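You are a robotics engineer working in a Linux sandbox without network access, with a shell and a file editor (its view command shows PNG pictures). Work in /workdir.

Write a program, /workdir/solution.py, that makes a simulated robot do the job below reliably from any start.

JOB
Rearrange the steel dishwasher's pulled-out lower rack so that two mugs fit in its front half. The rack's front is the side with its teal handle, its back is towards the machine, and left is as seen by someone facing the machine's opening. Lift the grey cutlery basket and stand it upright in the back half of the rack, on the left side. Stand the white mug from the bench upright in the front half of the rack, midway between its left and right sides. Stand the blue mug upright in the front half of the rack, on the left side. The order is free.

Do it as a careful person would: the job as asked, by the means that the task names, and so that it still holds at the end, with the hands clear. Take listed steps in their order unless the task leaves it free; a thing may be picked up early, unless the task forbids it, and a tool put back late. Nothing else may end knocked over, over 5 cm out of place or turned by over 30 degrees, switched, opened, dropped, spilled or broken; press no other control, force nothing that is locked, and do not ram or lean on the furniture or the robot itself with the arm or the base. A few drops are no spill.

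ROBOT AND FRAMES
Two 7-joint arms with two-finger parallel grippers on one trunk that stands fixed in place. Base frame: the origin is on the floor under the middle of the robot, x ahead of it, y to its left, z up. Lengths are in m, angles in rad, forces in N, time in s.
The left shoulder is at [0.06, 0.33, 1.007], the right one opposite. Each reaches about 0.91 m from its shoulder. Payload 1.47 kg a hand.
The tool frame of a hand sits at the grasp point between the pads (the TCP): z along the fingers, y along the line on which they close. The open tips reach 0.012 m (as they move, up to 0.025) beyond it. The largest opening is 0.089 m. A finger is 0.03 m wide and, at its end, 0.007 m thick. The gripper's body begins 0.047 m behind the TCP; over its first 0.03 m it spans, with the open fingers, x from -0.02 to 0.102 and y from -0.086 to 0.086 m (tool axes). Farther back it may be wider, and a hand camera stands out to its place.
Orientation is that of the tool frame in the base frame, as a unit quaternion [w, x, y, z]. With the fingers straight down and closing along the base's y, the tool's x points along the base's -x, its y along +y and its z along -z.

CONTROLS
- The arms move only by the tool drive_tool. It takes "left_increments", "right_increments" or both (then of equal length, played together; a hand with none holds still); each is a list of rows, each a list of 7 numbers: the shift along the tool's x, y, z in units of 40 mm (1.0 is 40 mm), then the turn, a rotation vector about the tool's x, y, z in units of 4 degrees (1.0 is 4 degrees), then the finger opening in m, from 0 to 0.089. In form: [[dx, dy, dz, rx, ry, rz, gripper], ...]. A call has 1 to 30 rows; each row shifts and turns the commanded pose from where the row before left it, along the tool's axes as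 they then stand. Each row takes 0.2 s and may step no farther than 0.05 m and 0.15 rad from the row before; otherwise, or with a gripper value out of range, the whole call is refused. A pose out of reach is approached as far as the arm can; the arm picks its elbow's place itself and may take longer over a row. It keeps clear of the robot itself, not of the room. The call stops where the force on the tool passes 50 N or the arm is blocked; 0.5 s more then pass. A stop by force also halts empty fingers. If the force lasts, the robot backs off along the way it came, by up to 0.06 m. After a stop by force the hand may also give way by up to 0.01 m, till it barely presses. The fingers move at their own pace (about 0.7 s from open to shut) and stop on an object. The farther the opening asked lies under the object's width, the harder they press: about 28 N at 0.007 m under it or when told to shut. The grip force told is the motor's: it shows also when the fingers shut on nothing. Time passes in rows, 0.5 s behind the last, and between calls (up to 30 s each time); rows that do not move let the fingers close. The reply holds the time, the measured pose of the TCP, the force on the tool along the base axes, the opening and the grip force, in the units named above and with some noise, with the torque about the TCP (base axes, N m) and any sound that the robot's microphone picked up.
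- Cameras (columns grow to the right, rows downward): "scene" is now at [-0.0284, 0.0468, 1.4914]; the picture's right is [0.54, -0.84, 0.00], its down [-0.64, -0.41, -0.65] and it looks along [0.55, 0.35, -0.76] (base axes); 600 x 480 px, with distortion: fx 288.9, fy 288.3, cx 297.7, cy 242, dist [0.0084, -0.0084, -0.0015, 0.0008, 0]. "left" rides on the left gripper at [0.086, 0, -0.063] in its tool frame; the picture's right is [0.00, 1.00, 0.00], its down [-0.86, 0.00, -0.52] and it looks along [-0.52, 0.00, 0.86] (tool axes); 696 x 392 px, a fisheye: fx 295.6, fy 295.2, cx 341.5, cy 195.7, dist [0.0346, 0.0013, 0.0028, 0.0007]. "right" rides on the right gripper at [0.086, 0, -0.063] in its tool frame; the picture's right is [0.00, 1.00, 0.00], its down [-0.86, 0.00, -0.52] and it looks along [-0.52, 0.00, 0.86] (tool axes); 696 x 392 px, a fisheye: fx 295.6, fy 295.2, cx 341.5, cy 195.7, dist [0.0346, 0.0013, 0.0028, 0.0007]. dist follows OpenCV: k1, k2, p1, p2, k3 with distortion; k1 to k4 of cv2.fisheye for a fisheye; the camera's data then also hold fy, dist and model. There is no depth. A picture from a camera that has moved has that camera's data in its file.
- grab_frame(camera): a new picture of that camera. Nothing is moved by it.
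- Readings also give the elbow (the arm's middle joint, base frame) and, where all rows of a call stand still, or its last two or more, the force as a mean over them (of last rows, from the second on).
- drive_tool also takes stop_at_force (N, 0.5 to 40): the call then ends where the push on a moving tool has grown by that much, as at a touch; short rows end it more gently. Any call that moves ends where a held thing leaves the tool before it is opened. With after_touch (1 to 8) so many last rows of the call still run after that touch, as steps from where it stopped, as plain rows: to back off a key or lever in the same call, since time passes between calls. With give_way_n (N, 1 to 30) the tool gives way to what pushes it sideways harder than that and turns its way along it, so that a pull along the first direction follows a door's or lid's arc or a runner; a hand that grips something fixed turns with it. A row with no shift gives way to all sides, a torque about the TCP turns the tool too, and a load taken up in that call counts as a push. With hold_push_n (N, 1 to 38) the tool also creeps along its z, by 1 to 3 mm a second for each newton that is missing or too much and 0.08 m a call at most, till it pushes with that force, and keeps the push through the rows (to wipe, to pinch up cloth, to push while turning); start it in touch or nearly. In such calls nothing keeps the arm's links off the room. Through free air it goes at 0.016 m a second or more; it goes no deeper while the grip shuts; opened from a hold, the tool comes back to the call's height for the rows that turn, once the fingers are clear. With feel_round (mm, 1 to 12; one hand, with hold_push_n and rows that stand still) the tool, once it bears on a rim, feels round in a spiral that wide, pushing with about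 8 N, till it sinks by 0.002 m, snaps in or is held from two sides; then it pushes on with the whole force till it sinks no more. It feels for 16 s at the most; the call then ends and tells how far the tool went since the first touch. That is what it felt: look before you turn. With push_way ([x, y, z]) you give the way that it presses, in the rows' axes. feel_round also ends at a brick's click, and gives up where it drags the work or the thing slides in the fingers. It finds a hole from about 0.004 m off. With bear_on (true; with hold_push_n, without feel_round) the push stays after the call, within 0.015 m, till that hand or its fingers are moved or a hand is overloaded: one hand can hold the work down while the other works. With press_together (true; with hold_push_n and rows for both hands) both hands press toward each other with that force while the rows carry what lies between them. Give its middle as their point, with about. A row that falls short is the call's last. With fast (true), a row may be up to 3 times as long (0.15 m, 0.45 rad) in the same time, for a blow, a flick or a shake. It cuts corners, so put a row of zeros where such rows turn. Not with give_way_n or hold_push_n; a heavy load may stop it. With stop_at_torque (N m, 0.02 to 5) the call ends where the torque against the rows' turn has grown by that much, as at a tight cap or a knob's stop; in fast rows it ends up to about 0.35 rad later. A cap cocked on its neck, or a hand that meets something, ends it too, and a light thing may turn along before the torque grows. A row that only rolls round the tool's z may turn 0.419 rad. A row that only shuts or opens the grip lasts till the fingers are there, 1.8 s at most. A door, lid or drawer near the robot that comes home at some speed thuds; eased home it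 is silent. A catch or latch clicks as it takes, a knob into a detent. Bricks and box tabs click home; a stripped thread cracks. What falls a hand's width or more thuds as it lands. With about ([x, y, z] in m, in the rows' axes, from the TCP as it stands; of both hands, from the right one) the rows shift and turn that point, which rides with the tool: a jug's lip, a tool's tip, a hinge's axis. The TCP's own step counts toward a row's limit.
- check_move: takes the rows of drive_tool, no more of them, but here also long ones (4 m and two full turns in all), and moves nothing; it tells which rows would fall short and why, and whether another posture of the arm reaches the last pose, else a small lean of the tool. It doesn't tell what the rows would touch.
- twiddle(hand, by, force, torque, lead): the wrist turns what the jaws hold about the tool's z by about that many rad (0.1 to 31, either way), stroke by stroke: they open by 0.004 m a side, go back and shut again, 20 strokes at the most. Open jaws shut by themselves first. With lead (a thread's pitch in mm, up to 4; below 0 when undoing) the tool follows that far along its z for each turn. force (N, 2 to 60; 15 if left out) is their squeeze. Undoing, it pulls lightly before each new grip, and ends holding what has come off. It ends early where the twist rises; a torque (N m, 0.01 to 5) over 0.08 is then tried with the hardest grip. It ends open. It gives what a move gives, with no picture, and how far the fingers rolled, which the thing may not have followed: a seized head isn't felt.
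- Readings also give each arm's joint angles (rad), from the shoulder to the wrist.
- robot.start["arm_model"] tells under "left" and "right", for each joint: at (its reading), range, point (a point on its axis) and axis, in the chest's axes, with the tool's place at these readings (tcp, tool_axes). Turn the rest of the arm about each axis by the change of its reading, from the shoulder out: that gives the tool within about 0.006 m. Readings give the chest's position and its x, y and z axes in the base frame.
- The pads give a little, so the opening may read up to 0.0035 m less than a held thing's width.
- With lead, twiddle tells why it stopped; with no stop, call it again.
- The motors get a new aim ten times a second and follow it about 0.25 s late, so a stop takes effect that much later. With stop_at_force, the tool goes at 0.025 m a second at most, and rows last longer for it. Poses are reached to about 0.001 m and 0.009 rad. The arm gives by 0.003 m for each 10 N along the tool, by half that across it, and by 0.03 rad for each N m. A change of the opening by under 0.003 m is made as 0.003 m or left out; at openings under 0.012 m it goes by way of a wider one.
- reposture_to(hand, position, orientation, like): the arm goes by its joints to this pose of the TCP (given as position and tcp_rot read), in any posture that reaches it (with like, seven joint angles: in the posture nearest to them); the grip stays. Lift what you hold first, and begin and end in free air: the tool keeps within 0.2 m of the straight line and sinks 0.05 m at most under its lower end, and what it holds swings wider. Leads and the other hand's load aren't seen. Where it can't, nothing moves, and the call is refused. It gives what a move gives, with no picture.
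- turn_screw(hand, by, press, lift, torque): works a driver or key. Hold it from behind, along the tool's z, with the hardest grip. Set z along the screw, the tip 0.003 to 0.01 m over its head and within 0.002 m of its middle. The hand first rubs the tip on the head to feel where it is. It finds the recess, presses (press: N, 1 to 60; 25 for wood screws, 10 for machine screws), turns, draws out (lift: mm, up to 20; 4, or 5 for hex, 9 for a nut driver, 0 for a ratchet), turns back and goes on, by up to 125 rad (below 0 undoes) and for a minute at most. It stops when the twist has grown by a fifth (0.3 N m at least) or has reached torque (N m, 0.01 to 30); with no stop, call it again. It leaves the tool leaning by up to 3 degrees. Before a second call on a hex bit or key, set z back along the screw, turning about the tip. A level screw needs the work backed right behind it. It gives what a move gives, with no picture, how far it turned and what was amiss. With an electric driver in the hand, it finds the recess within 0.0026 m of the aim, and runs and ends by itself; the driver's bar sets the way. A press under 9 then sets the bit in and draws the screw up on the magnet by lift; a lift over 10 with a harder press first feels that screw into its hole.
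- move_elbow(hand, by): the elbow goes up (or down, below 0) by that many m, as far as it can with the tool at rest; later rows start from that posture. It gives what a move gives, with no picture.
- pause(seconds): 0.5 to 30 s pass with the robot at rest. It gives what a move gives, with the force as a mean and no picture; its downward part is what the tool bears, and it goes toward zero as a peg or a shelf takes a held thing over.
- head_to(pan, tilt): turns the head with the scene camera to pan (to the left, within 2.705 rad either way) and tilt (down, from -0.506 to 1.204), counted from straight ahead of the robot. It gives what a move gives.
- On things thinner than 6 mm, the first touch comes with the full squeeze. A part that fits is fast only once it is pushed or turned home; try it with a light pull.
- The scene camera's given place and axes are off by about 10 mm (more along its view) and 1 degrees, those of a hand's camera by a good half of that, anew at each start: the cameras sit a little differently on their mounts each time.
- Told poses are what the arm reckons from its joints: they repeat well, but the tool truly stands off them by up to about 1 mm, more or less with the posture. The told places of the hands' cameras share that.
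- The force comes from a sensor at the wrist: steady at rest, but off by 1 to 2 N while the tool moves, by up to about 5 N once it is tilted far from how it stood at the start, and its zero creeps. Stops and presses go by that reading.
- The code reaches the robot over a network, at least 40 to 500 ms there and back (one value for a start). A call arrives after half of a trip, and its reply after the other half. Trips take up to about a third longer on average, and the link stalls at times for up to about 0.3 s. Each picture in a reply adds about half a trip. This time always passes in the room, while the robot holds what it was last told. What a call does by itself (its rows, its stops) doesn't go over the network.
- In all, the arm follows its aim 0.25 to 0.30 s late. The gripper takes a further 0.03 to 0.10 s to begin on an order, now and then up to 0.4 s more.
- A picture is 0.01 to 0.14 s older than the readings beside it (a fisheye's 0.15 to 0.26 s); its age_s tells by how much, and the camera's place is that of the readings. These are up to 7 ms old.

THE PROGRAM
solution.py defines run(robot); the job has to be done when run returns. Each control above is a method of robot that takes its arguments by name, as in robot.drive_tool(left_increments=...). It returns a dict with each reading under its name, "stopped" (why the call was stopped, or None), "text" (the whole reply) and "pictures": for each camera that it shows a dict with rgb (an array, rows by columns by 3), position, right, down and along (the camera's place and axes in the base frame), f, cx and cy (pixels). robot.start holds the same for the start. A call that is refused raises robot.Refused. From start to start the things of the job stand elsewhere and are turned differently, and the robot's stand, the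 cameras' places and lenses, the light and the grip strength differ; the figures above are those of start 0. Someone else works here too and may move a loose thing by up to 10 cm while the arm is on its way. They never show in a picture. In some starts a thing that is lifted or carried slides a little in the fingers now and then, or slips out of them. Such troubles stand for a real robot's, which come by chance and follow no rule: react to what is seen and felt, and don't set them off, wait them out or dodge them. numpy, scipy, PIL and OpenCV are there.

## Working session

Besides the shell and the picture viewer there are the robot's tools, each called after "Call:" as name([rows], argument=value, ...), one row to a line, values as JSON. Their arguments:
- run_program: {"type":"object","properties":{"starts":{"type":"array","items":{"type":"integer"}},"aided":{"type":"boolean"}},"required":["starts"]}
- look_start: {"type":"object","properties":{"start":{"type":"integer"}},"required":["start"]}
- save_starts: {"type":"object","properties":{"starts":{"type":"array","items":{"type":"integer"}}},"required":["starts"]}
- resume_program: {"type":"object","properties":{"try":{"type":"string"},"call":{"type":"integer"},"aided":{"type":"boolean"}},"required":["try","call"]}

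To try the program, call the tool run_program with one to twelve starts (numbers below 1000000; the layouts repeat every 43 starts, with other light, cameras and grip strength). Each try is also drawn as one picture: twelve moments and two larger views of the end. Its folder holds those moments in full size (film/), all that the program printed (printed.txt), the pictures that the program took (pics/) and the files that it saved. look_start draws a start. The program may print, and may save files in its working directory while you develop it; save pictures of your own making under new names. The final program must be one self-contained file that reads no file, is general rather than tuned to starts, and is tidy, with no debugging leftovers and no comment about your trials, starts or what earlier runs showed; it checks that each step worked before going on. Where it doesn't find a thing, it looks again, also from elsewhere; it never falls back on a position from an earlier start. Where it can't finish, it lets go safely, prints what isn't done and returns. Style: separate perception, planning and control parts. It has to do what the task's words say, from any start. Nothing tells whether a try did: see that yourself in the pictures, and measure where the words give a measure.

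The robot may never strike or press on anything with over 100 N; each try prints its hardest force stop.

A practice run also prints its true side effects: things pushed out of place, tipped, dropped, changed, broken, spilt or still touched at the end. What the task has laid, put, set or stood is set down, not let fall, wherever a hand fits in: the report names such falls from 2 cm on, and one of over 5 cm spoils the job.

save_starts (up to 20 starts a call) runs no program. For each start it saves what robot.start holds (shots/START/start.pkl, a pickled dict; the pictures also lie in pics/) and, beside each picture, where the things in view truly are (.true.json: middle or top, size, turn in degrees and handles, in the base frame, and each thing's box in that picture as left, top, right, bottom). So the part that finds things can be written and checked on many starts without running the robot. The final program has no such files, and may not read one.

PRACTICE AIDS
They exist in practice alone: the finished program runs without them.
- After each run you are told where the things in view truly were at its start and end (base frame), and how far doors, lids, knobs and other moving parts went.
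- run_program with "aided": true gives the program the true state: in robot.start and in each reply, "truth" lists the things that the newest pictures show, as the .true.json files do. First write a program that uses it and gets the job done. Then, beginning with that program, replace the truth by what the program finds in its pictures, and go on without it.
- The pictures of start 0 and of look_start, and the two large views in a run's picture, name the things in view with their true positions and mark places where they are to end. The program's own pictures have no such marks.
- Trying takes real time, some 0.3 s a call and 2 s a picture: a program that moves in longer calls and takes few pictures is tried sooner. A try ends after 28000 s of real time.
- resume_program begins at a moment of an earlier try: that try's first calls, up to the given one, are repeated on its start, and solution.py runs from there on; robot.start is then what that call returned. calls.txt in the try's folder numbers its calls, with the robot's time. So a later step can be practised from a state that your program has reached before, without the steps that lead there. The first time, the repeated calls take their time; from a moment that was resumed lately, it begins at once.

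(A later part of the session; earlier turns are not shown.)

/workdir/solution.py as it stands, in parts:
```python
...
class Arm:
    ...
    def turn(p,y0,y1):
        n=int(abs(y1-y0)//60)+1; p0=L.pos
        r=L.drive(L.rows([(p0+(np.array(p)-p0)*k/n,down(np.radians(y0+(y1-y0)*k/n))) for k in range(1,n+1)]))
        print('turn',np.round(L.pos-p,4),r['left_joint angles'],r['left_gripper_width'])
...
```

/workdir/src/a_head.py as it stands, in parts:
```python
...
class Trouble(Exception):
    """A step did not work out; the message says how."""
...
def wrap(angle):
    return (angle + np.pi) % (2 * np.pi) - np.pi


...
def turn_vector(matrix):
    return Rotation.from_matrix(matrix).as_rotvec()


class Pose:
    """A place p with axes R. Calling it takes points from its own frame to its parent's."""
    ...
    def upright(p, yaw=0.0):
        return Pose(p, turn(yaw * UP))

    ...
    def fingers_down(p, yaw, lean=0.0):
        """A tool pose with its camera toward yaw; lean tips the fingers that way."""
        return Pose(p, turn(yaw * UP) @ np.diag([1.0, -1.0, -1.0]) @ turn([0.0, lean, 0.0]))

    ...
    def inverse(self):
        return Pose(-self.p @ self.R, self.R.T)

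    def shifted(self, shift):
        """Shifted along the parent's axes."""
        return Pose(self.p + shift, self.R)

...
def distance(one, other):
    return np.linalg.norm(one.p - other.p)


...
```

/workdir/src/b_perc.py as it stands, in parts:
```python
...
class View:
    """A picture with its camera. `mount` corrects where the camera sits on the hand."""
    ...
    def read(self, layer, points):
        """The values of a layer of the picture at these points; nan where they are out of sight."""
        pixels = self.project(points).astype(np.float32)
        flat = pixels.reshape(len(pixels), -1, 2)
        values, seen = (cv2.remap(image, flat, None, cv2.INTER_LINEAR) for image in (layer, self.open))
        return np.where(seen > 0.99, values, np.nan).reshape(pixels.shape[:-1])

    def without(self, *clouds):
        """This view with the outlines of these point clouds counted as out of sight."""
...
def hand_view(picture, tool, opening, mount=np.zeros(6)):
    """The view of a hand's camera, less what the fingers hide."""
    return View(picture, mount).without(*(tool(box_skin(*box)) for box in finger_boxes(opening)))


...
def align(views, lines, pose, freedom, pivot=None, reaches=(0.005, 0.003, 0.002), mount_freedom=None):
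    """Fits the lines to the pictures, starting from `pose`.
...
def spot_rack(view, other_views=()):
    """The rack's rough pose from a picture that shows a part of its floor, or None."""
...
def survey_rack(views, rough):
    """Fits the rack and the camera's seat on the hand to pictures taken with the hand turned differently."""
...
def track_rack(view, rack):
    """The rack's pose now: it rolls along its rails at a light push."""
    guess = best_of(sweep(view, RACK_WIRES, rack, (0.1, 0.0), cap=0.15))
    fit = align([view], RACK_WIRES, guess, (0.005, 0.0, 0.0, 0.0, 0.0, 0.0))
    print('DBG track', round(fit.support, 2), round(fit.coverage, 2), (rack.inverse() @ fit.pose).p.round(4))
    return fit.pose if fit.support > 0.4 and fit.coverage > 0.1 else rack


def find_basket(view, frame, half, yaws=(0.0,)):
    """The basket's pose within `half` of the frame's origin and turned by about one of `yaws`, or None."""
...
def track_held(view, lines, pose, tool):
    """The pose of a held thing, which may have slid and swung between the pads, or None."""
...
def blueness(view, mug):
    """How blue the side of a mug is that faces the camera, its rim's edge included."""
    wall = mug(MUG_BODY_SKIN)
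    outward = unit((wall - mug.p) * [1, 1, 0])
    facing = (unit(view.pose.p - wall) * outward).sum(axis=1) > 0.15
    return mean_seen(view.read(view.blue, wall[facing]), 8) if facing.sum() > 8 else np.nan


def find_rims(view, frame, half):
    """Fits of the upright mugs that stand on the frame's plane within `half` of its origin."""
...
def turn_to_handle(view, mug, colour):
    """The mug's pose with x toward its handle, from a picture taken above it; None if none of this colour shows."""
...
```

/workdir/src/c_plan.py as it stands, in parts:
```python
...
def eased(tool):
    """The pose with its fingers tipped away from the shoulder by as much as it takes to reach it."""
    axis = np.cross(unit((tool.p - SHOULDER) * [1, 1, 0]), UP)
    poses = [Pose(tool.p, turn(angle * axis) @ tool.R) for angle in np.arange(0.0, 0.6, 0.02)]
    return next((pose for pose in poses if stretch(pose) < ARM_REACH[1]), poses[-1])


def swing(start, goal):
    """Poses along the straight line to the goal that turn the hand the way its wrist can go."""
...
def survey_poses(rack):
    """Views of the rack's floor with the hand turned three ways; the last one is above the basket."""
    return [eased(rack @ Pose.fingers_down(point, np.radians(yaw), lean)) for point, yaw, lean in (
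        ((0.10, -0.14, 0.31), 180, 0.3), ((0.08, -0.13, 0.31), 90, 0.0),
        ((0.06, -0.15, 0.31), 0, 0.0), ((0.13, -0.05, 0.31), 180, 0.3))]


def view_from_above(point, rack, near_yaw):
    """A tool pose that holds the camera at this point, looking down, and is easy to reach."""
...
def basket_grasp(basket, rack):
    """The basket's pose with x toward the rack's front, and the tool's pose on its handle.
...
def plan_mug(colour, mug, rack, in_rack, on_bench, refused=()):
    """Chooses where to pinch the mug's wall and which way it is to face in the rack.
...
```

```bash
cd /workdir; cat > src/d_ctrl.py <<'E'
# ======================================================================================
# Control
# ======================================================================================

class Hand:
    """One arm with its gripper."""

    ROW_SHIFT, ROW_TURN = 0.04, np.radians(4.0)
    MAX_ROWS, MAX_TURN = 30, 0.135

    def __init__(self, robot, side):
        self.robot, self.side = robot, side
        self.reading = robot.start
        self.order = FULL_OPENING

    @property
    def pose(self):
        w, x, y, z = self.reading[self.side + "_tcp_rot"]
        return Pose(self.reading[self.side + "_position"], Rotation.from_quat([x, y, z, w]).as_matrix())

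    @property
    def opening(self):
        return self.reading[self.side + "_gripper_width"]

    def look(self, mount=np.zeros(6)):
        self.reading = self.robot.grab_frame(camera=self.side)
        return hand_view(self.reading["pictures"][self.side], self.pose, self.opening, mount)

    def move(self, *path, step=0.04):
        """Goes through free air and comes to rest at the last pose."""
        goal = path[-1]
        self._drive(self._rows(path, step) + self._still(2))
        if distance(self.pose, goal) > 0.003:
            self._drive(self._rows([goal], step) + self._still(2))
        if distance(self.pose, goal) > 0.012:
            raise Trouble("the arm fell short")

    def feel(self, *path, force=5.0):
        """Goes slowly along the path and tells whether a touch stopped it."""
        return self._drive(self._rows(path, 0.01) + self._still(1), stop_at_force=force)

    def set_opening(self, opening):
        self.order = opening
        self._drive(self._still(1))

    def _still(self, count):
        return [[0.0] * 6 + [self.order]] * count

    def _rows(self, path, step):
        rows, now = [], self.pose
        for goal in path:
            shift, spin = goal.p - now.p, turn_vector(now.R.T @ goal.R)
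            count = 1 + int(max(np.linalg.norm(shift) / step, np.linalg.norm(spin) / self.MAX_TURN))
            for done in range(count):
                axes = now.R @ turn(spin * done / count)
                row = np.r_[shift @ axes / self.ROW_SHIFT, spin / self.ROW_TURN] / count
                rows.append([*row.tolist(), self.order])
            now = goal
        return rows

    def _drive(self, rows, **options):
        """Plays the rows. Returns True at the touch asked for; any other stop is a trouble."""
        for first in range(0, len(rows), self.MAX_ROWS):
            part = {self.side + "_increments": rows[first:first + self.MAX_ROWS]}
            try:
                self.reading = self.robot.drive_tool(**part, **options)
            except self.robot.Refused as refusal:
                raise Trouble(f"a move was refused: {refusal}") from refusal
            stopped = self.reading["stopped"]
            if stopped and "as much as was asked" in stopped:
                return True
            if stopped:
                raise Trouble(stopped)
        return False


E
cat > src/e_job.py <<'E'
# ======================================================================================
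# The job
# ======================================================================================

@dataclass
class Kind:
    """How a kind of thing is seen and held."""
    lines: Lines
    skin: np.ndarray
    approach_opening: float
    release_opening: float
    held_widths: tuple
    hover: float


BASKET = Kind(BASKET_BARS, np.vstack([BASKET_BODY_SKIN, BASKET_HANDLE_SKIN]), 0.06, 0.06, (0.013, 0.025), 0.05)
MUG = Kind(MUG_RIM, MUG_SKIN, PINCH_OPENING, RELEASE_OPENING, (0.003, 0.012), 0.07)


class Job:
    def __init__(self, robot):
        self.robot = robot
        self.hand = Hand(robot, "left")
        self.mount = np.zeros(6)
        self.rack = None
        self.standing = {}    # what is known to stand at its goal, with its pose in the rack's frame
        self.refused = []     # pinches at which the fingers met something
        self.held = None      # the kind of thing in the fingers
        self.grip = None      # the tool in the held thing's frame

    # ---- moving about

    def look(self):
        return self.hand.look(self.mount)

    def rise(self, height=TRAVEL_Z):
        """Straight up to a free height, then out from under the machine's top."""
        tool = self.rack.inverse() @ self.hand.pose
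        raised = tool.shifted(max(0.0, height - tool.p[2]) * UP)
        out = raised.shifted([max(0.0, CLEAR_OF_MACHINE_X - tool.p[0]), 0.0, 0.0])
        if distance(tool, out) > 0.005:
            self.hand.move(eased(self.rack @ raised), eased(self.rack @ out))

    def travel(self, goal):
        """Takes the empty hand over everything to a pose."""
        start = self.hand.pose
        if np.linalg.norm((goal.p - start.p)[:2]) < 0.08 and min(start.p[2], goal.p[2]) > RACK_HEIGHT + 0.15:
            self.hand.move(*swing(start, goal))
            return
        self.rise()
        above = eased(goal.shifted(max(0.0, RACK_HEIGHT + TRAVEL_Z - goal.p[2]) * UP))
        self.hand.move(*swing(self.hand.pose, above), goal)

    def look_down_from(self, point):
        self.travel(view_from_above(point, self.rack, self.hand.pose.yaw))
        return self.look()

    # ---- the rack

    def find_rack(self):
        pictures = self.robot.start["pictures"]
        other_hand = Hand(self.robot, "right")
        other_hand.move(Pose(SHOULDER * [1, -1, 1] + [0.19, -0.02, 0.14], other_hand.pose.R))
        self.rack = spot_rack(hand_view(pictures["left"], self.hand.pose, self.hand.opening), [View(pictures["scene"])])
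        if self.rack is None:
            raise Trouble("the rack was not found")
        self.rise()
        views = []
        for pose in survey_poses(self.rack):
            self.travel(pose)
            views.append(self.look())
        fit = survey_rack(views, self.rack)
        self.rack, self.mount = fit.pose, fit.mount

    def in_rack(self):
        """Points on the things that stand at their goals, in the rack's frame."""
        return [pose((BASKET if name == "basket" else MUG).skin) for name, pose in self.standing.items()]

    # ---- taking and putting

    def confirm(self, kind, pose):
        fit = align([self.look()], kind.lines, pose, (0.005, 0.005, 0.0, 0.0, 0.0, 0.03 * (kind is BASKET)))
        print('DBG confirm', round(fit.support, 2), round(fit.coverage, 2), (pose.inverse() @ fit.pose).p.round(4))
        if fit.support < 0.5 or distance(fit.pose, pose) > 0.006:
            raise Trouble("it is no longer where it was seen")
        return fit.pose

    def take(self, kind, pose, grip):
        """Comes down on a thing and grips it, looking before each step whether it is still there."""
        self.hand.order = kind.approach_opening
        self.travel(eased((pose @ grip).shifted(kind.hover * UP)))
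        pose = self.confirm(kind, pose)
        if self.hand.feel((pose @ grip).shifted(0.7 * kind.hover * UP), pose @ grip):
            self.refused.append((pose @ grip).p)
            raise Trouble("the fingers met something on their way down")
        pose = self.confirm(kind, pose)
        self.hand.set_opening(0.0)
        if not kind.held_widths[0] < self.hand.opening < kind.held_widths[1]:
            self.hand.set_opening(kind.approach_opening)
            raise Trouble("the fingers did not close on it")
        self.held, self.grip = kind, pose.inverse() @ self.hand.pose

    def held_pose(self):
        return self.hand.pose @ self.grip.inverse()

    def review_hold(self):
        """Sees anew how the thing sits in the fingers, and where the rack is."""
        view = self.look()
        if self.hand.opening < self.held.held_widths[0]:
            raise Trouble("it slipped out of the fingers")
        pose = track_held(view, self.held.lines, self.held_pose(), self.hand.pose)
        if pose is not None:
            self.grip = pose.inverse() @ self.hand.pose
        self.rack = track_rack(view.without(self.held_pose()(self.held.skin)), self.rack)

    def tool_for(self, pose, shift=(0.0, 0.0, 0.0)):
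        """The tool's pose that brings the held thing to this pose in the rack's frame."""
        return self.rack @ pose.shifted(shift) @ self.grip

    def let_go(self):
        self.hand.set_opening(self.held.release_opening)
        self.held = None

    def lower_into_rack(self, goal, stations):
        """Lowers the held thing by way of `stations` (shifts from the goal) and lets go once it stands."""
        for _ in range(3):
            self.review_hold()
            touched = self.hand.feel(*(self.tool_for(goal, shift) for shift in [*stations, -0.008 * UP]))
            self.review_hold()
            pose = self.rack.inverse() @ self.held_pose()
            print('DBG lowered', touched, (pose.p - goal.p).round(4), np.degrees(pose.tilt).round(1))
            if touched and pose.tilt < 0.08 and (abs(pose.p - goal.p) < [0.006, 0.012, 0.006]).all():
                self.let_go()
                return
            self.hand.move(self.hand.pose.shifted(max(0.0, stations[0][2] - pose.p[2]) * UP), step=0.015)
        raise Trouble("it would not stand at its place")

    def recover(self):
        """After a trouble: sets down what is still held and takes the hand up."""
        if self.held and self.hand.opening > self.held.held_widths[0]:
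            self.hand.feel(self.hand.pose.shifted(-0.3 * UP))
        if self.held:
            self.let_go()
        self.rise()

    # ---- the basket

    def locate_basket(self):
        for place in ((0.07, -0.04), (0.05, -0.15), (0.07, 0.05)):
            self.travel(eased(self.rack @ Pose.fingers_down((place[0] + 0.06, place[1], 0.32), np.pi, 0.35)))
            view = self.look()
            basket = find_basket(view, self.rack, (0.14, 0.2), np.radians([0, -6, 6]))
            if basket is not None:
                return basket
        raise Trouble("it was not found")

    def move_basket(self):
        basket, grasp = basket_grasp(self.locate_basket(), self.rack)
        self.take(BASKET, basket, basket.inverse() @ grasp)
        start = self.rack.inverse() @ self.held_pose()
        sideways = np.clip(BASKET_GOAL.p[1] - start.p[1], -0.09, 0.09)
        self.hand.move(self.tool_for(start, 0.012 * UP), self.tool_for(start, [0, sideways, BASKET_CARRY_Z]), step=0.02)
        self.review_hold()
        self.hand.move(self.tool_for(BASKET_GOAL, BASKET_CARRY_Z * UP), step=0.03)
        self.lower_into_rack(BASKET_GOAL, [0.082 * UP])
        self.rise()

    def check_basket(self):
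        self.travel(eased(self.rack @ Pose.fingers_down((0.04, BASKET_GOAL.p[1], 0.3), np.pi, 0.6)))
        basket = find_basket(self.look(), self.rack @ BASKET_GOAL, (0.03, 0.07))
        if basket is not None:
            pose = self.rack.inverse() @ basket
            if pose.tilt < 0.1 and (abs(pose.p - BASKET_GOAL.p) < [0.02, 0.04, 0.012]).all():
                return pose
        return None

    # ---- the mugs

    def inspect_mug(self, colour, rough):
        """Looks at a mug from straight above; returns its pose, or None if it is not there."""
        view = self.look_down_from([*rough.p[:2], max(rough.p[2] + 0.39, RACK_HEIGHT + 0.27)])
        rims = find_rims(view, rough, (0.02, 0.02))
        return turn_to_handle(view, rims[0].pose, colour) if rims else None

    def locate_mug(self, colour):
        bench = self.rack @ Pose([0.25, -0.5, BENCH_Z])
        for place in ((0.28, -0.54), (0.28, -0.42), (0.3, -0.7), (0.18, -0.5)):
            view = self.look_down_from(self.rack([*place, 0.37]))
            for rim in find_rims(view, bench, (0.3, 0.34)):
                blue = blueness(view, rim.pose)
                if np.isnan(blue) or (blue > 0.35) == (colour == "blue"):
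                    mug = self.inspect_mug(colour, rim.pose)
                    if mug is not None:
                        return mug
        raise Trouble("it was not found")

    def move_mug(self, colour):
        mug = self.locate_mug(colour)
        plan = plan_mug(colour, mug, self.rack, self.in_rack(), [], self.refused)
        if plan is None or plan.room < 0.005:
            raise Trouble("there is no room for the fingers")
        self.take(MUG, mug, plan.grip)
        lifted = self.hand.pose.shifted((RACK_HEIGHT + MUG_CARRY_Z - self.hand.pose.p[2]) * UP)
        height = MUG_CARRY_Z - self.grip.p[2]
        entry = self.tool_for(Pose([0.16, -0.2, height], plan.goal.R))
        over = self.tool_for(Pose([0.16, plan.goal.p[1], height], plan.goal.R))
        ahead = MUG_APPROACH_X - plan.goal.p[0]
        self.hand.move(lifted, *swing(lifted, entry), over)
        self.review_hold()
        self.hand.move(self.tool_for(plan.goal, [ahead - 0.01, 0, 0.1]), step=0.03)
        self.lower_into_rack(plan.goal, [(ahead, 0, 0.085), (ahead, 0, 0.022), (0, 0, 0.012)])
        self.rise()

    def check_mug(self, colour):
        goal = self.rack @ Pose(MUG_GOALS[colour])
        mug = self.inspect_mug(colour, goal)
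        return None if mug is None else self.rack.inverse() @ mug

    # ---- all of it

    def move(self, name):
        self.move_basket() if name == "basket" else self.move_mug(name)

    def check(self, name):
        pose = self.check_basket() if name == "basket" else self.check_mug(name)
        self.standing.pop(name, None)
        if pose is not None:
            self.standing[name] = pose


def run(robot):
    job = Job(robot)
    job.find_rack()
    for name in ("basket", "white", "blue"):
        for _ in range(4):
            try:
                job.move(name)
            except Trouble as trouble:
                print(f"{name}: {trouble}")
                job.recover()
            job.check(name)
            if name in job.standing:
                break
    print("standing:", list(job.standing))
E
cat > dev/aid.py <<'E'

# ---- development layer
import pickle as _pk
np.set_printoptions(suppress=True, precision=4, linewidth=200)
_LOG = []; _JOB = []
def _true_things(reading):
    out = []
    for t in reading.get('truth', []) or []:
        if t['name'] == 'mug': out.append(('mug', Pose.upright([*t['centre'][:2], t['foot_top_z'][0]], np.radians(t['yaw'])) @ Pose([-0.019, 0, 0]), t))
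        if t['name'] == 'cutlery basket': out.append(('basket', Pose.upright([*t['centre'][:2], t['foot_top_z'][0]], np.radians(t['yaw'])), t))
        if t['name'].endswith('lower rack'): out.append(('rack', Pose.upright([*t['centre'][:2], 0.837], np.radians(-15)) @ Pose([-0.0495, 0, 0]), t))
    return out
def _err(tag, kind, pose):
    if pose is None: print('ERR', tag, kind, None); return
    c = [(distance(p, pose), p, t) for k, p, t in _true_things(_JOB[0].hand.reading) if k == kind]
    if c:
        _, p, t = min(c, key=lambda x: x[0])
        print('ERR', tag, kind, (1000 * (pose.p - p.p)).round(1), 'yaw', round(np.degrees(wrap(pose.yaw - p.yaw)), 1), 'tilt', round(np.degrees(pose.tilt), 1), t.get('tilt'))
_init = Job.__init__
def _i(self, robot): _init(self, robot); _JOB.append(self)
Job.__init__ = _i
_look = Hand.look
def _l(self, mount=np.zeros(6)):
    import sys
    v = _look(self, mount); f = sys._getframe(1); names = []
    while f and len(names) < 4: names.append(f.f_code.co_name); f = f.f_back
    j = _JOB[0]; r = self.reading; pk = lambda p: None if p is None else (p.p, p.R)
    tag = '<'.join(n for n in names if n not in ('look', 'look_down_from') and not n.startswith('_'))
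    _LOG.append(dict(tag=tag, t=r['time_s'], pic={k: x for k, x in r['pictures'][self.side].items()}, tool=pk(self.pose), opening=self.opening, mount=mount, rack=pk(j.rack), grip=pk(j.grip), truth=r.get('truth')))
    print('LOOK', len(_LOG) - 1, tag, r['time_s'], 'q', r['left_joint angles'], 'w', self.opening)
    return v
Hand.look = _l
_drv = Hand._drive
def _d(self, rows, **o):
    try: return _drv(self, rows, **o)
    finally:
        if self.reading['stopped'] and 'as was asked' not in self.reading['stopped']:
            print('STOP', self.reading['time_s'], self.reading['stopped'], (_JOB[0].rack.inverse() @ self.pose).p if _JOB[0].rack else None, self.reading['left_joint angles'])
Hand._drive = _d
def _wrap(name, after):
    f = getattr(Job, name)
    def g(self, *a, **k):
        r = f(self, *a, **k); after(self, r, *a); return r
    setattr(Job, name, g)
_wrap('find_rack', lambda s, r: (_err('survey', 'rack', s.rack), print('mount', s.mount)))
_wrap('locate_basket', lambda s, r: _err('locate', 'basket', r))
_wrap('inspect_mug', lambda s, r, *a: _err('inspect', 'mug', r))
_wrap('confirm', lambda s, r, k, p: _err('confirm', 'mug' if k is MUG else 'basket', r))
_wrap('review_hold', lambda s, r: (_err('held', 'mug' if s.held is MUG else 'basket', s.held_pose()), print('GRIP', s.grip.p, np.degrees(s.grip.tilt).round(1))))
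_run = run
def run(robot):
    try: _run(robot)
    finally:
        for e in _LOG: e['pic']['rgb'] = cv2.imencode('.png', np.asarray(e['pic']['rgb']))[1]
        _pk.dump(_LOG, open('log.pkl', 'wb'))
E
cat > mk.sh <<'E'
#!/bin/bash
cd /workdir; if [ "$1" = final ]; then cat src/*.py > solution.py; else cat src/*.py dev/aid.py $@ > solution.py; fi; python3 -c "import ast;ast.parse(open('solution.py').read())"; wc -l solution.py
E
chmod +x mk.sh; ./mk.sh
```

```text
1040 solution.py
```

Call:
run_program(starts=[1], aided=true)

```text
start 1: the program crashed; ended at 11 s after 4 calls; force stops 0; side effects: none; picture: runs/009_start1/film.png
truly, at the start (base frame, m): cutlery basket middle [0.414, 0.754, 0.946], turned 75.0 degrees; lower rack back left spot top [0.174, 0.628, 0.837], turned 75.0 degrees; mug middle [0.44, 0.307, 0.757], turned 44.0 degrees; lower rack front middle spot top [0.407, 0.727, 0.837], turned 75.0 degrees; mug middle [0.483, 0.003, 0.757], turned 176.0 degrees; lower rack front left spot top [0.367, 0.577, 0.837], turned 75.0 degrees; left basket lid middle [0.401, 0.707, 0.965], turned to -0.0 degrees (shut 0.0, open 86.0); right basket lid middle [0.426, 0.801, 0.965], turned to -0.0 degrees (shut 0.0, open 86.0); steel dishwasher lower rack middle [0.358, 0.74, 0.88], slid to 0.525 (shut 0.0, open 0.525); steel dishwasher upper rack middle [-0.155, 0.826, 1.185], slid to 0.0 (shut 0.0, open 0.44); steel dishwasher door middle [0.384, 0.733, 0.764], turned to 90.0 degrees (shut 0.0, open 90.0); steel dishwasher salt cap middle [-0.067, 0.677, 0.778], turned 90.0 degrees
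truly, at the end (base frame, m): cutlery basket middle [0.414, 0.754, 0.946], turned 75.0 degrees; lower rack back left spot top [0.174, 0.628, 0.837], turned 75.0 degrees; mug middle [0.44, 0.307, 0.757], turned 44.0 degrees; mug middle [0.483, 0.003, 0.757], turned 176.0 degrees; lower rack front left spot top [0.367, 0.577, 0.837], turned 75.0 degrees; left basket lid middle [0.401, 0.707, 0.965], turned to -0.0 degrees (shut 0.0, open 86.0); right basket lid middle [0.426, 0.801, 0.965], turned to -0.0 degrees (shut 0.0, open 86.0); steel dishwasher lower rack middle [0.358, 0.74, 0.88], slid to 0.525 (shut 0.0, open 0.525); steel dishwasher cover release key middle [0.598, 0.585, 0.812], slid to -0.0 (shut 0.0, open 0.002); steel dishwasher door middle [0.384, 0.733, 0.764], turned to 90.0 degrees (shut 0.0, open 90.0); steel dishwasher tablet cover middle [0.628, 0.697, 0.814], slid to 0.066 (shut 0.0, open 0.066)
truly, parts that move: left basket lid turns from 0 (shut) to 86 (open) degrees: -0 at the start, -0 to -0 on the way, -0 at the end; right basket lid turns from 0 (shut) to 86 (open) degrees: -0 at the start, -0 to -0 on the way, -0 at the end; steel dishwasher lower rack slides from 0 (shut) to 525 (open) mm: 525 at the start, 525 to 525 on the way, 525 at the end; steel dishwasher upper rack slides from 0 (shut) to 440 (open) mm: 0 at the start, 0 to 0 on the way, 0 at the end; steel dishwasher door turns from 0 (shut) to 90 (open) degrees: 90 at the start, 90 to 90 on the way, 90 at the end; steel dishwasher cover release key slides from 0 (shut) to 2 (open) mm: -0 at the start, -0 to -0 on the way, -0 at the end; steel dishwasher tablet cover slides from 0 (shut) to 66 (open) mm: 66 at the start, 66 to 66 on the way, 66 at the end
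DBG spot 0.65 0.92
Traceback (most recent call last):
  File "solution.py", line 1037, in run
    try: _run(robot)
         ~~~~^^^^^^^
  File "solution.py", line 974, in run
    job.find_rack()
    ~~~~~~~~~~~~~^^
  File "solution.py", line 1028, in g
    r = f(self, *a, **k); after(self, r, *a); return r
  File "solution.py", line 812, in find_rack
    views.append(self.look())
                 ~~~~~~~~~^^
  File "solution.py", line 775, in look
    return self.hand.look(self.mount)
           ~~~~~~~~~~~~~~^^^^^^^^^^^^
  File "solution.py", line 1010, in _l
    v = _look(self, mount); f = sys._getframe(1); names = []
  File "solution.py", line 692, in look
    return hand_view(self.reading["pictures"][self.side], self.pose, self.opening, mount)
                                                          ^^^^^^^^^
  File "solution.py", line 683, in pose
    w, x, y, z = self.reading[self.side + "_tcp_rot"]
                 ~~~~~~~~~~~~^^^^^^^^^^^^^^^^^^^^^^^^
KeyError: 'left_tcp_rot'
```

```bash
cd /workdir; python3 - <<'E'
s=open('src/d_ctrl.py').read()
s=s.replace('''        self.reading = self.robot.grab_frame(camera=self.side)
        return hand_view(self.reading["pictures"][self.side], self.pose, self.opening, mount)
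''','''        picture = self.robot.grab_frame(camera=self.side)["pictures"][self.side]
        return hand_view(picture, self.pose, self.opening, mount)
''')
open('src/d_ctrl.py','w').write(s)
s=open('dev/aid.py').read()
s=s.replace("_true_things(_JOB[0].hand.reading)","_true_things(_LAST[0])").replace("_LOG = []; _JOB = []","_LOG = []; _JOB = []; _LAST = [{}]")
s=s.replace("j = _JOB[0]; r = self.reading;","j = _JOB[0]; r = {**self.reading, **_LAST[0]};")
s=s.replace("""    try: _run(robot)
""","""    class R:
        def __getattr__(s, n): return getattr(robot, n)
        def grab_frame(s, **k): _LAST[0] = robot.grab_frame(**k); return _LAST[0]
    try: _run(R())
""")
open('dev/aid.py','w').write(s)
E
./mk.sh
```

```text
1043 solution.py
```

Call:
run_program(starts=[1], aided=true)

```text
start 1: the program crashed; ended at 70 s after 31 calls; force stops 0; side effects: none; picture: runs/010_start1/film.png
truly, at the start (base frame, m): cutlery basket middle [0.414, 0.754, 0.946], turned 75.0 degrees; lower rack back left spot top [0.174, 0.628, 0.837], turned 75.0 degrees; mug middle [0.44, 0.307, 0.757], turned 44.0 degrees; lower rack front middle spot top [0.407, 0.727, 0.837], turned 75.0 degrees; mug middle [0.483, 0.003, 0.757], turned 176.0 degrees; lower rack front left spot top [0.367, 0.577, 0.837], turned 75.0 degrees; left basket lid middle [0.401, 0.707, 0.965], turned to -0.0 degrees (shut 0.0, open 86.0); right basket lid middle [0.426, 0.801, 0.965], turned to -0.0 degrees (shut 0.0, open 86.0); steel dishwasher lower rack middle [0.358, 0.74, 0.88], slid to 0.525 (shut 0.0, open 0.525); steel dishwasher upper rack middle [-0.155, 0.826, 1.185], slid to 0.0 (shut 0.0, open 0.44); steel dishwasher door middle [0.384, 0.733, 0.764], turned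 to 90.0 degrees (shut 0.0, open 90.0); steel dishwasher salt cap middle [-0.067, 0.677, 0.778], turned 90.0 degrees
truly, at the end (base frame, m): cutlery basket middle [0.173, 0.633, 0.946], turned 75.0 degrees; mug middle [0.44, 0.307, 0.757], turned 44.0 degrees; lower rack front middle spot top [0.407, 0.727, 0.837], turned 75.0 degrees; mug middle [0.483, 0.003, 0.757], turned 176.0 degrees; lower rack front left spot top [0.367, 0.577, 0.837], turned 75.0 degrees; left basket lid middle [0.16, 0.586, 0.965], turned to -0.0 degrees (shut 0.0, open 86.0); right basket lid middle [0.185, 0.68, 0.965], turned to -0.0 degrees (shut 0.0, open 86.0); steel dishwasher cover release key middle [0.598, 0.585, 0.812], slid to -0.0 (shut 0.0, open 0.002); used tumbler middle [0.565, 0.183, 0.756], turned 90.0 degrees; steel dishwasher lower rack middle [0.358, 0.74, 0.88], slid to 0.5249 (shut 0.0, open 0.525)
truly, parts that move: left basket lid turns from 0 (shut) to 86 (open) degrees: -0 at the start, -0 to -0 on the way, -0 at the end; right basket lid turns from 0 (shut) to 86 (open) degrees: -0 at the start, -0 to -0 on the way, -0 at the end; steel dishwasher lower rack slides from 0 (shut) to 525 (open) mm: 525 at the start, 524.9 to 525 on the way, 524.9 at the end; steel dishwasher upper rack slides from 0 (shut) to 440 (open) mm: 0 at the start, 0 to 0 on the way, 0 at the end; steel dishwasher door turns from 0 (shut) to 90 (open) degrees: 90 at the start, 90 to 90 on the way, 90 at the end; steel dishwasher cover release key slides from 0 (shut) to 2 (open) mm: -0 at the start, -0 to -0 on the way, -0 at the end; steel dishwasher tablet cover slides from 0 (shut) to 66 (open) mm: 66 at the start, 66 to 66 on the way, 66 at the end
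2
DBG lowered True [-0.0008  0.0009  0.0012] 0.2
LOOK 11 check_basket<check<run 60.0 q [-1.004, -0.073, 0.468, 1.67, -0.417, 1.943, 2.265] w 0.0595
DBG basket [np.float64(0.91), np.float64(0.85), np.float64(0.81)] 0.9 0.95 [-0.0133  0.0076 -0.0011]
STOP 67.5 stopped in row 30 (left hand): the arm was blocked (forearm on something outside); the commanded pose is now the measured one [ 0.204  -0.3581  0.2888] [0.305, -0.801, -0.356, 2.37, -0.059, 1.093, -0.422]
white: stopped in row 30 (left hand): the arm was blocked (forearm on something outside); the commanded pose is now the measured one
STOP 69.6 stopped in row 2 (left hand): the arm was blocked; the commanded pose is now the measured one [ 0.2007 -0.344   0.2838] [0.227, -0.771, -0.333, 2.361, -0.023, 1.103, -0.501]
Traceback (most recent call last):
  File "solution.py", line 1040, in run
    try: _run(R())
         ~~~~^^^^^
  File "solution.py", line 982, in run
    job.check(name)
    ~~~~~~~~~^^^^^^
  File "solution.py", line 966, in check
    pose = self.check_basket() if name == "basket" else self.check_mug(name)
                                                        ~~~~~~~~~~~~~~^^^^^^
  File "solution.py", line 957, in check_mug
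    mug = self.inspect_mug(colour, goal)
  File "solution.py", line 1028, in g
    r = f(self, *a, **k); after(self, r, *a); return r
  File "solution.py", line 922, in inspect_mug
    view = self.look_down_from([*rough.p[:2], max(rough.p[2] + 0.39, RACK_HEIGHT + 0.27)])
  File "solution.py", line 796, in look_down_from
    self.travel(view_from_above(point, self.rack, self.hand.pose.yaw))
    ~~~~~~~~~~~^^^^^^^^^^^^^^^^^^^^^^^^^^^^^^^^^^^^^^^^^^^^^^^^^^^^^^^
  File "solution.py", line 793, in travel
    self.hand.move(*swing(self.hand.pose, above), goal)
    ~~~~~~~~~~~~~~^^^^^^^^^^^^^^^^^^^^^^^^^^^^^^^^^^^^^
  File "solution.py", line 697, in move
    self._drive(self._rows(path, step) + self._still(2))
    ~~~~~~~~~~~^^^^^^^^^^^^^^^^^^^^^^^^^^^^^^^^^^^^^^^^^
  File "solution.py", line 1020, in _d
    try: return _drv(self, rows, **o)
                ~~~~^^^^^^^^^^^^^^^^^
  File "solution.py", line 738, in _drive
    raise Trouble(stopped)
<run_path>.Trouble: stopped in row 2 (left hand): the arm was blocked; the commanded pose is now the measured one
```

```bash
cd /workdir; ls runs/010_start1; sed 's/np.float64//g' runs/010_start1/printed.txt | cut -c1-200 | head -50
```

```text
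calls.txt
film
film.png
log.pkl
pics
printed.txt
solution.py
DBG spot 0.65 0.92
LOOK 0 find_rack<g<run 10.2 q [-1.035, -0.056, 0.457, 1.569, -0.202, 1.817, 2.271] w 0.0889
LOOK 1 find_rack<g<run 14.5 q [-0.956, -0.225, 0.176, 1.761, 0.035, 1.602, 0.531] w 0.0889
LOOK 2 find_rack<g<run 18.9 q [-0.784, -0.314, 0.01, 1.84, 0.003, 1.616, -1.037] w 0.0889
LOOK 3 find_rack<g<run 25.8 q [-0.887, 0.321, 0.36, 1.117, -0.342, 1.929, 2.265] w 0.0889
DBG survey [(0.57), (0.42), (0.43)]
ERR survey rack [-0.2 -1.5  0. ] yaw 0.1 tilt 0.0 None
mount [ 0.0033  0.0025  0.0008  0.0067 -0.0055 -0.0046]
LOOK 4 locate_basket<g<move_basket 28.8 q [-0.836, 0.405, 0.347, 0.97, -0.415, 2.016, 2.251] w 0.0889
DBG basket [(0.34), (0.34), (0.33)] 0.66 0.68 [ 0.001  -0.0031 -0.001 ]
LOOK 5 locate_basket<g<move_basket 31.7 q [-0.86, -0.003, 0.358, 1.489, -0.255, 1.906, 2.33] w 0.0889
DBG basket [(1.0), (0.92), (0.54)] 0.42 1.0 [ 0.0245  0.0055 -0.0033]
ERR locate basket [ 2.2  0.5 -3.3] yaw -90.0 tilt 0.6 0
LOOK 6 confirm<g<take 35.0 q [-1.016, 0.387, 0.283, 1.204, -0.237, 1.658, 2.117] w 0.0598
DBG confirm 0.86 0.88 [ 0.0012 -0.0037  0.    ]
ERR confirm basket [ 2.4 -3.4 -3.3] yaw -89.9 tilt 0.6 0
LOOK 7 confirm<g<take 38.6 q [-1.025, 0.346, 0.271, 1.403, -0.223, 1.499, 2.136] w 0.0598
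DBG confirm 0.53 0.71 [ 0.0002 -0.0009  0.    ]
ERR confirm basket [ 2.4 -4.4 -3.3] yaw -89.8 tilt 0.6 0
LOOK 8 review_hold<g<move_basket 43.5 q [-0.977, 0.093, 0.278, 1.477, -0.157, 1.677, 2.175] w 0.0185
DBG held [(0.92), (0.92), (0.45), (0.89), (0.48)] 0.63
DBG track 0.75 0.2 [0.0001 0.     0.    ]
ERR held basket [ 0.6 -0.9  0.6] yaw -89.8 tilt 0.5 0
GRIP [-0.0006 -0.0004  0.1963] 170.8
LOOK 9 review_hold<g<lower_into_rack 47.2 q [-1.169, -0.485, 0.058, 2.058, -0.131, 1.604, 1.758] w 0.0185
DBG held [(0.92), (0.92), (0.42), (0.89), (0.41)] 0.62
DBG track 0.51 0.37 [-0.001  0.     0.   ]
ERR held basket [ 1.  -0.3  0.6] yaw -90.0 tilt 0.2 0
GRIP [-0.0005  0.0001  0.1963] 170.9
LOOK 10 review_hold<g<lower_into_rack 53.0 q [-1.159, -0.508, 0.045, 2.321, -0.133, 1.367, 1.791] w 0.0185
DBG held [(0.92), (0.92), (0.41), (0.89), (0.52)] 0.63
DBG track 0.65 0.4 [0.0012 0.     0.    ]
ERR held basket [ 1.7 -0.8  1.2] yaw -89.9 tilt 0.2 0
GRIP [-0.0007 -0.0006  0.196 ] 171.2
DBG lowered True [-0.0008  0.0009  0.0012] 0.2
LOOK 11 check_basket<check<run 60.0 q [-1.004, -0.073, 0.468, 1.67, -0.417, 1.943, 2.265] w 0.0595
DBG basket [(0.91), (0.85), (0.81)] 0.9 0.95 [-0.0133  0.0076 -0.0011]
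STOP 67.5 stopped in row 30 (left hand): the arm was blocked (forearm on something outside); the commanded pose is now the measured one [ 0.204  -0.3581  0.2888] [0.305, -0.801, -0.356, 2.37, -0.059, 
white: stopped in row 30 (left hand): the arm was blocked (forearm on something outside); the commanded pose is now the measured one
STOP 69.6 stopped in row 2 (left hand): the arm was blocked; the commanded pose is now the measured one [ 0.2007 -0.344   0.2838] [0.227, -0.771, -0.333, 2.361, -0.023, 1.103, -0.501]
Traceback (most recent call last):
  File "solution.py", line 1040, in run
    try: _run(R())
         ~~~~^^^^^
  File "solution.py", line 982, in run
    job.check(name)
```

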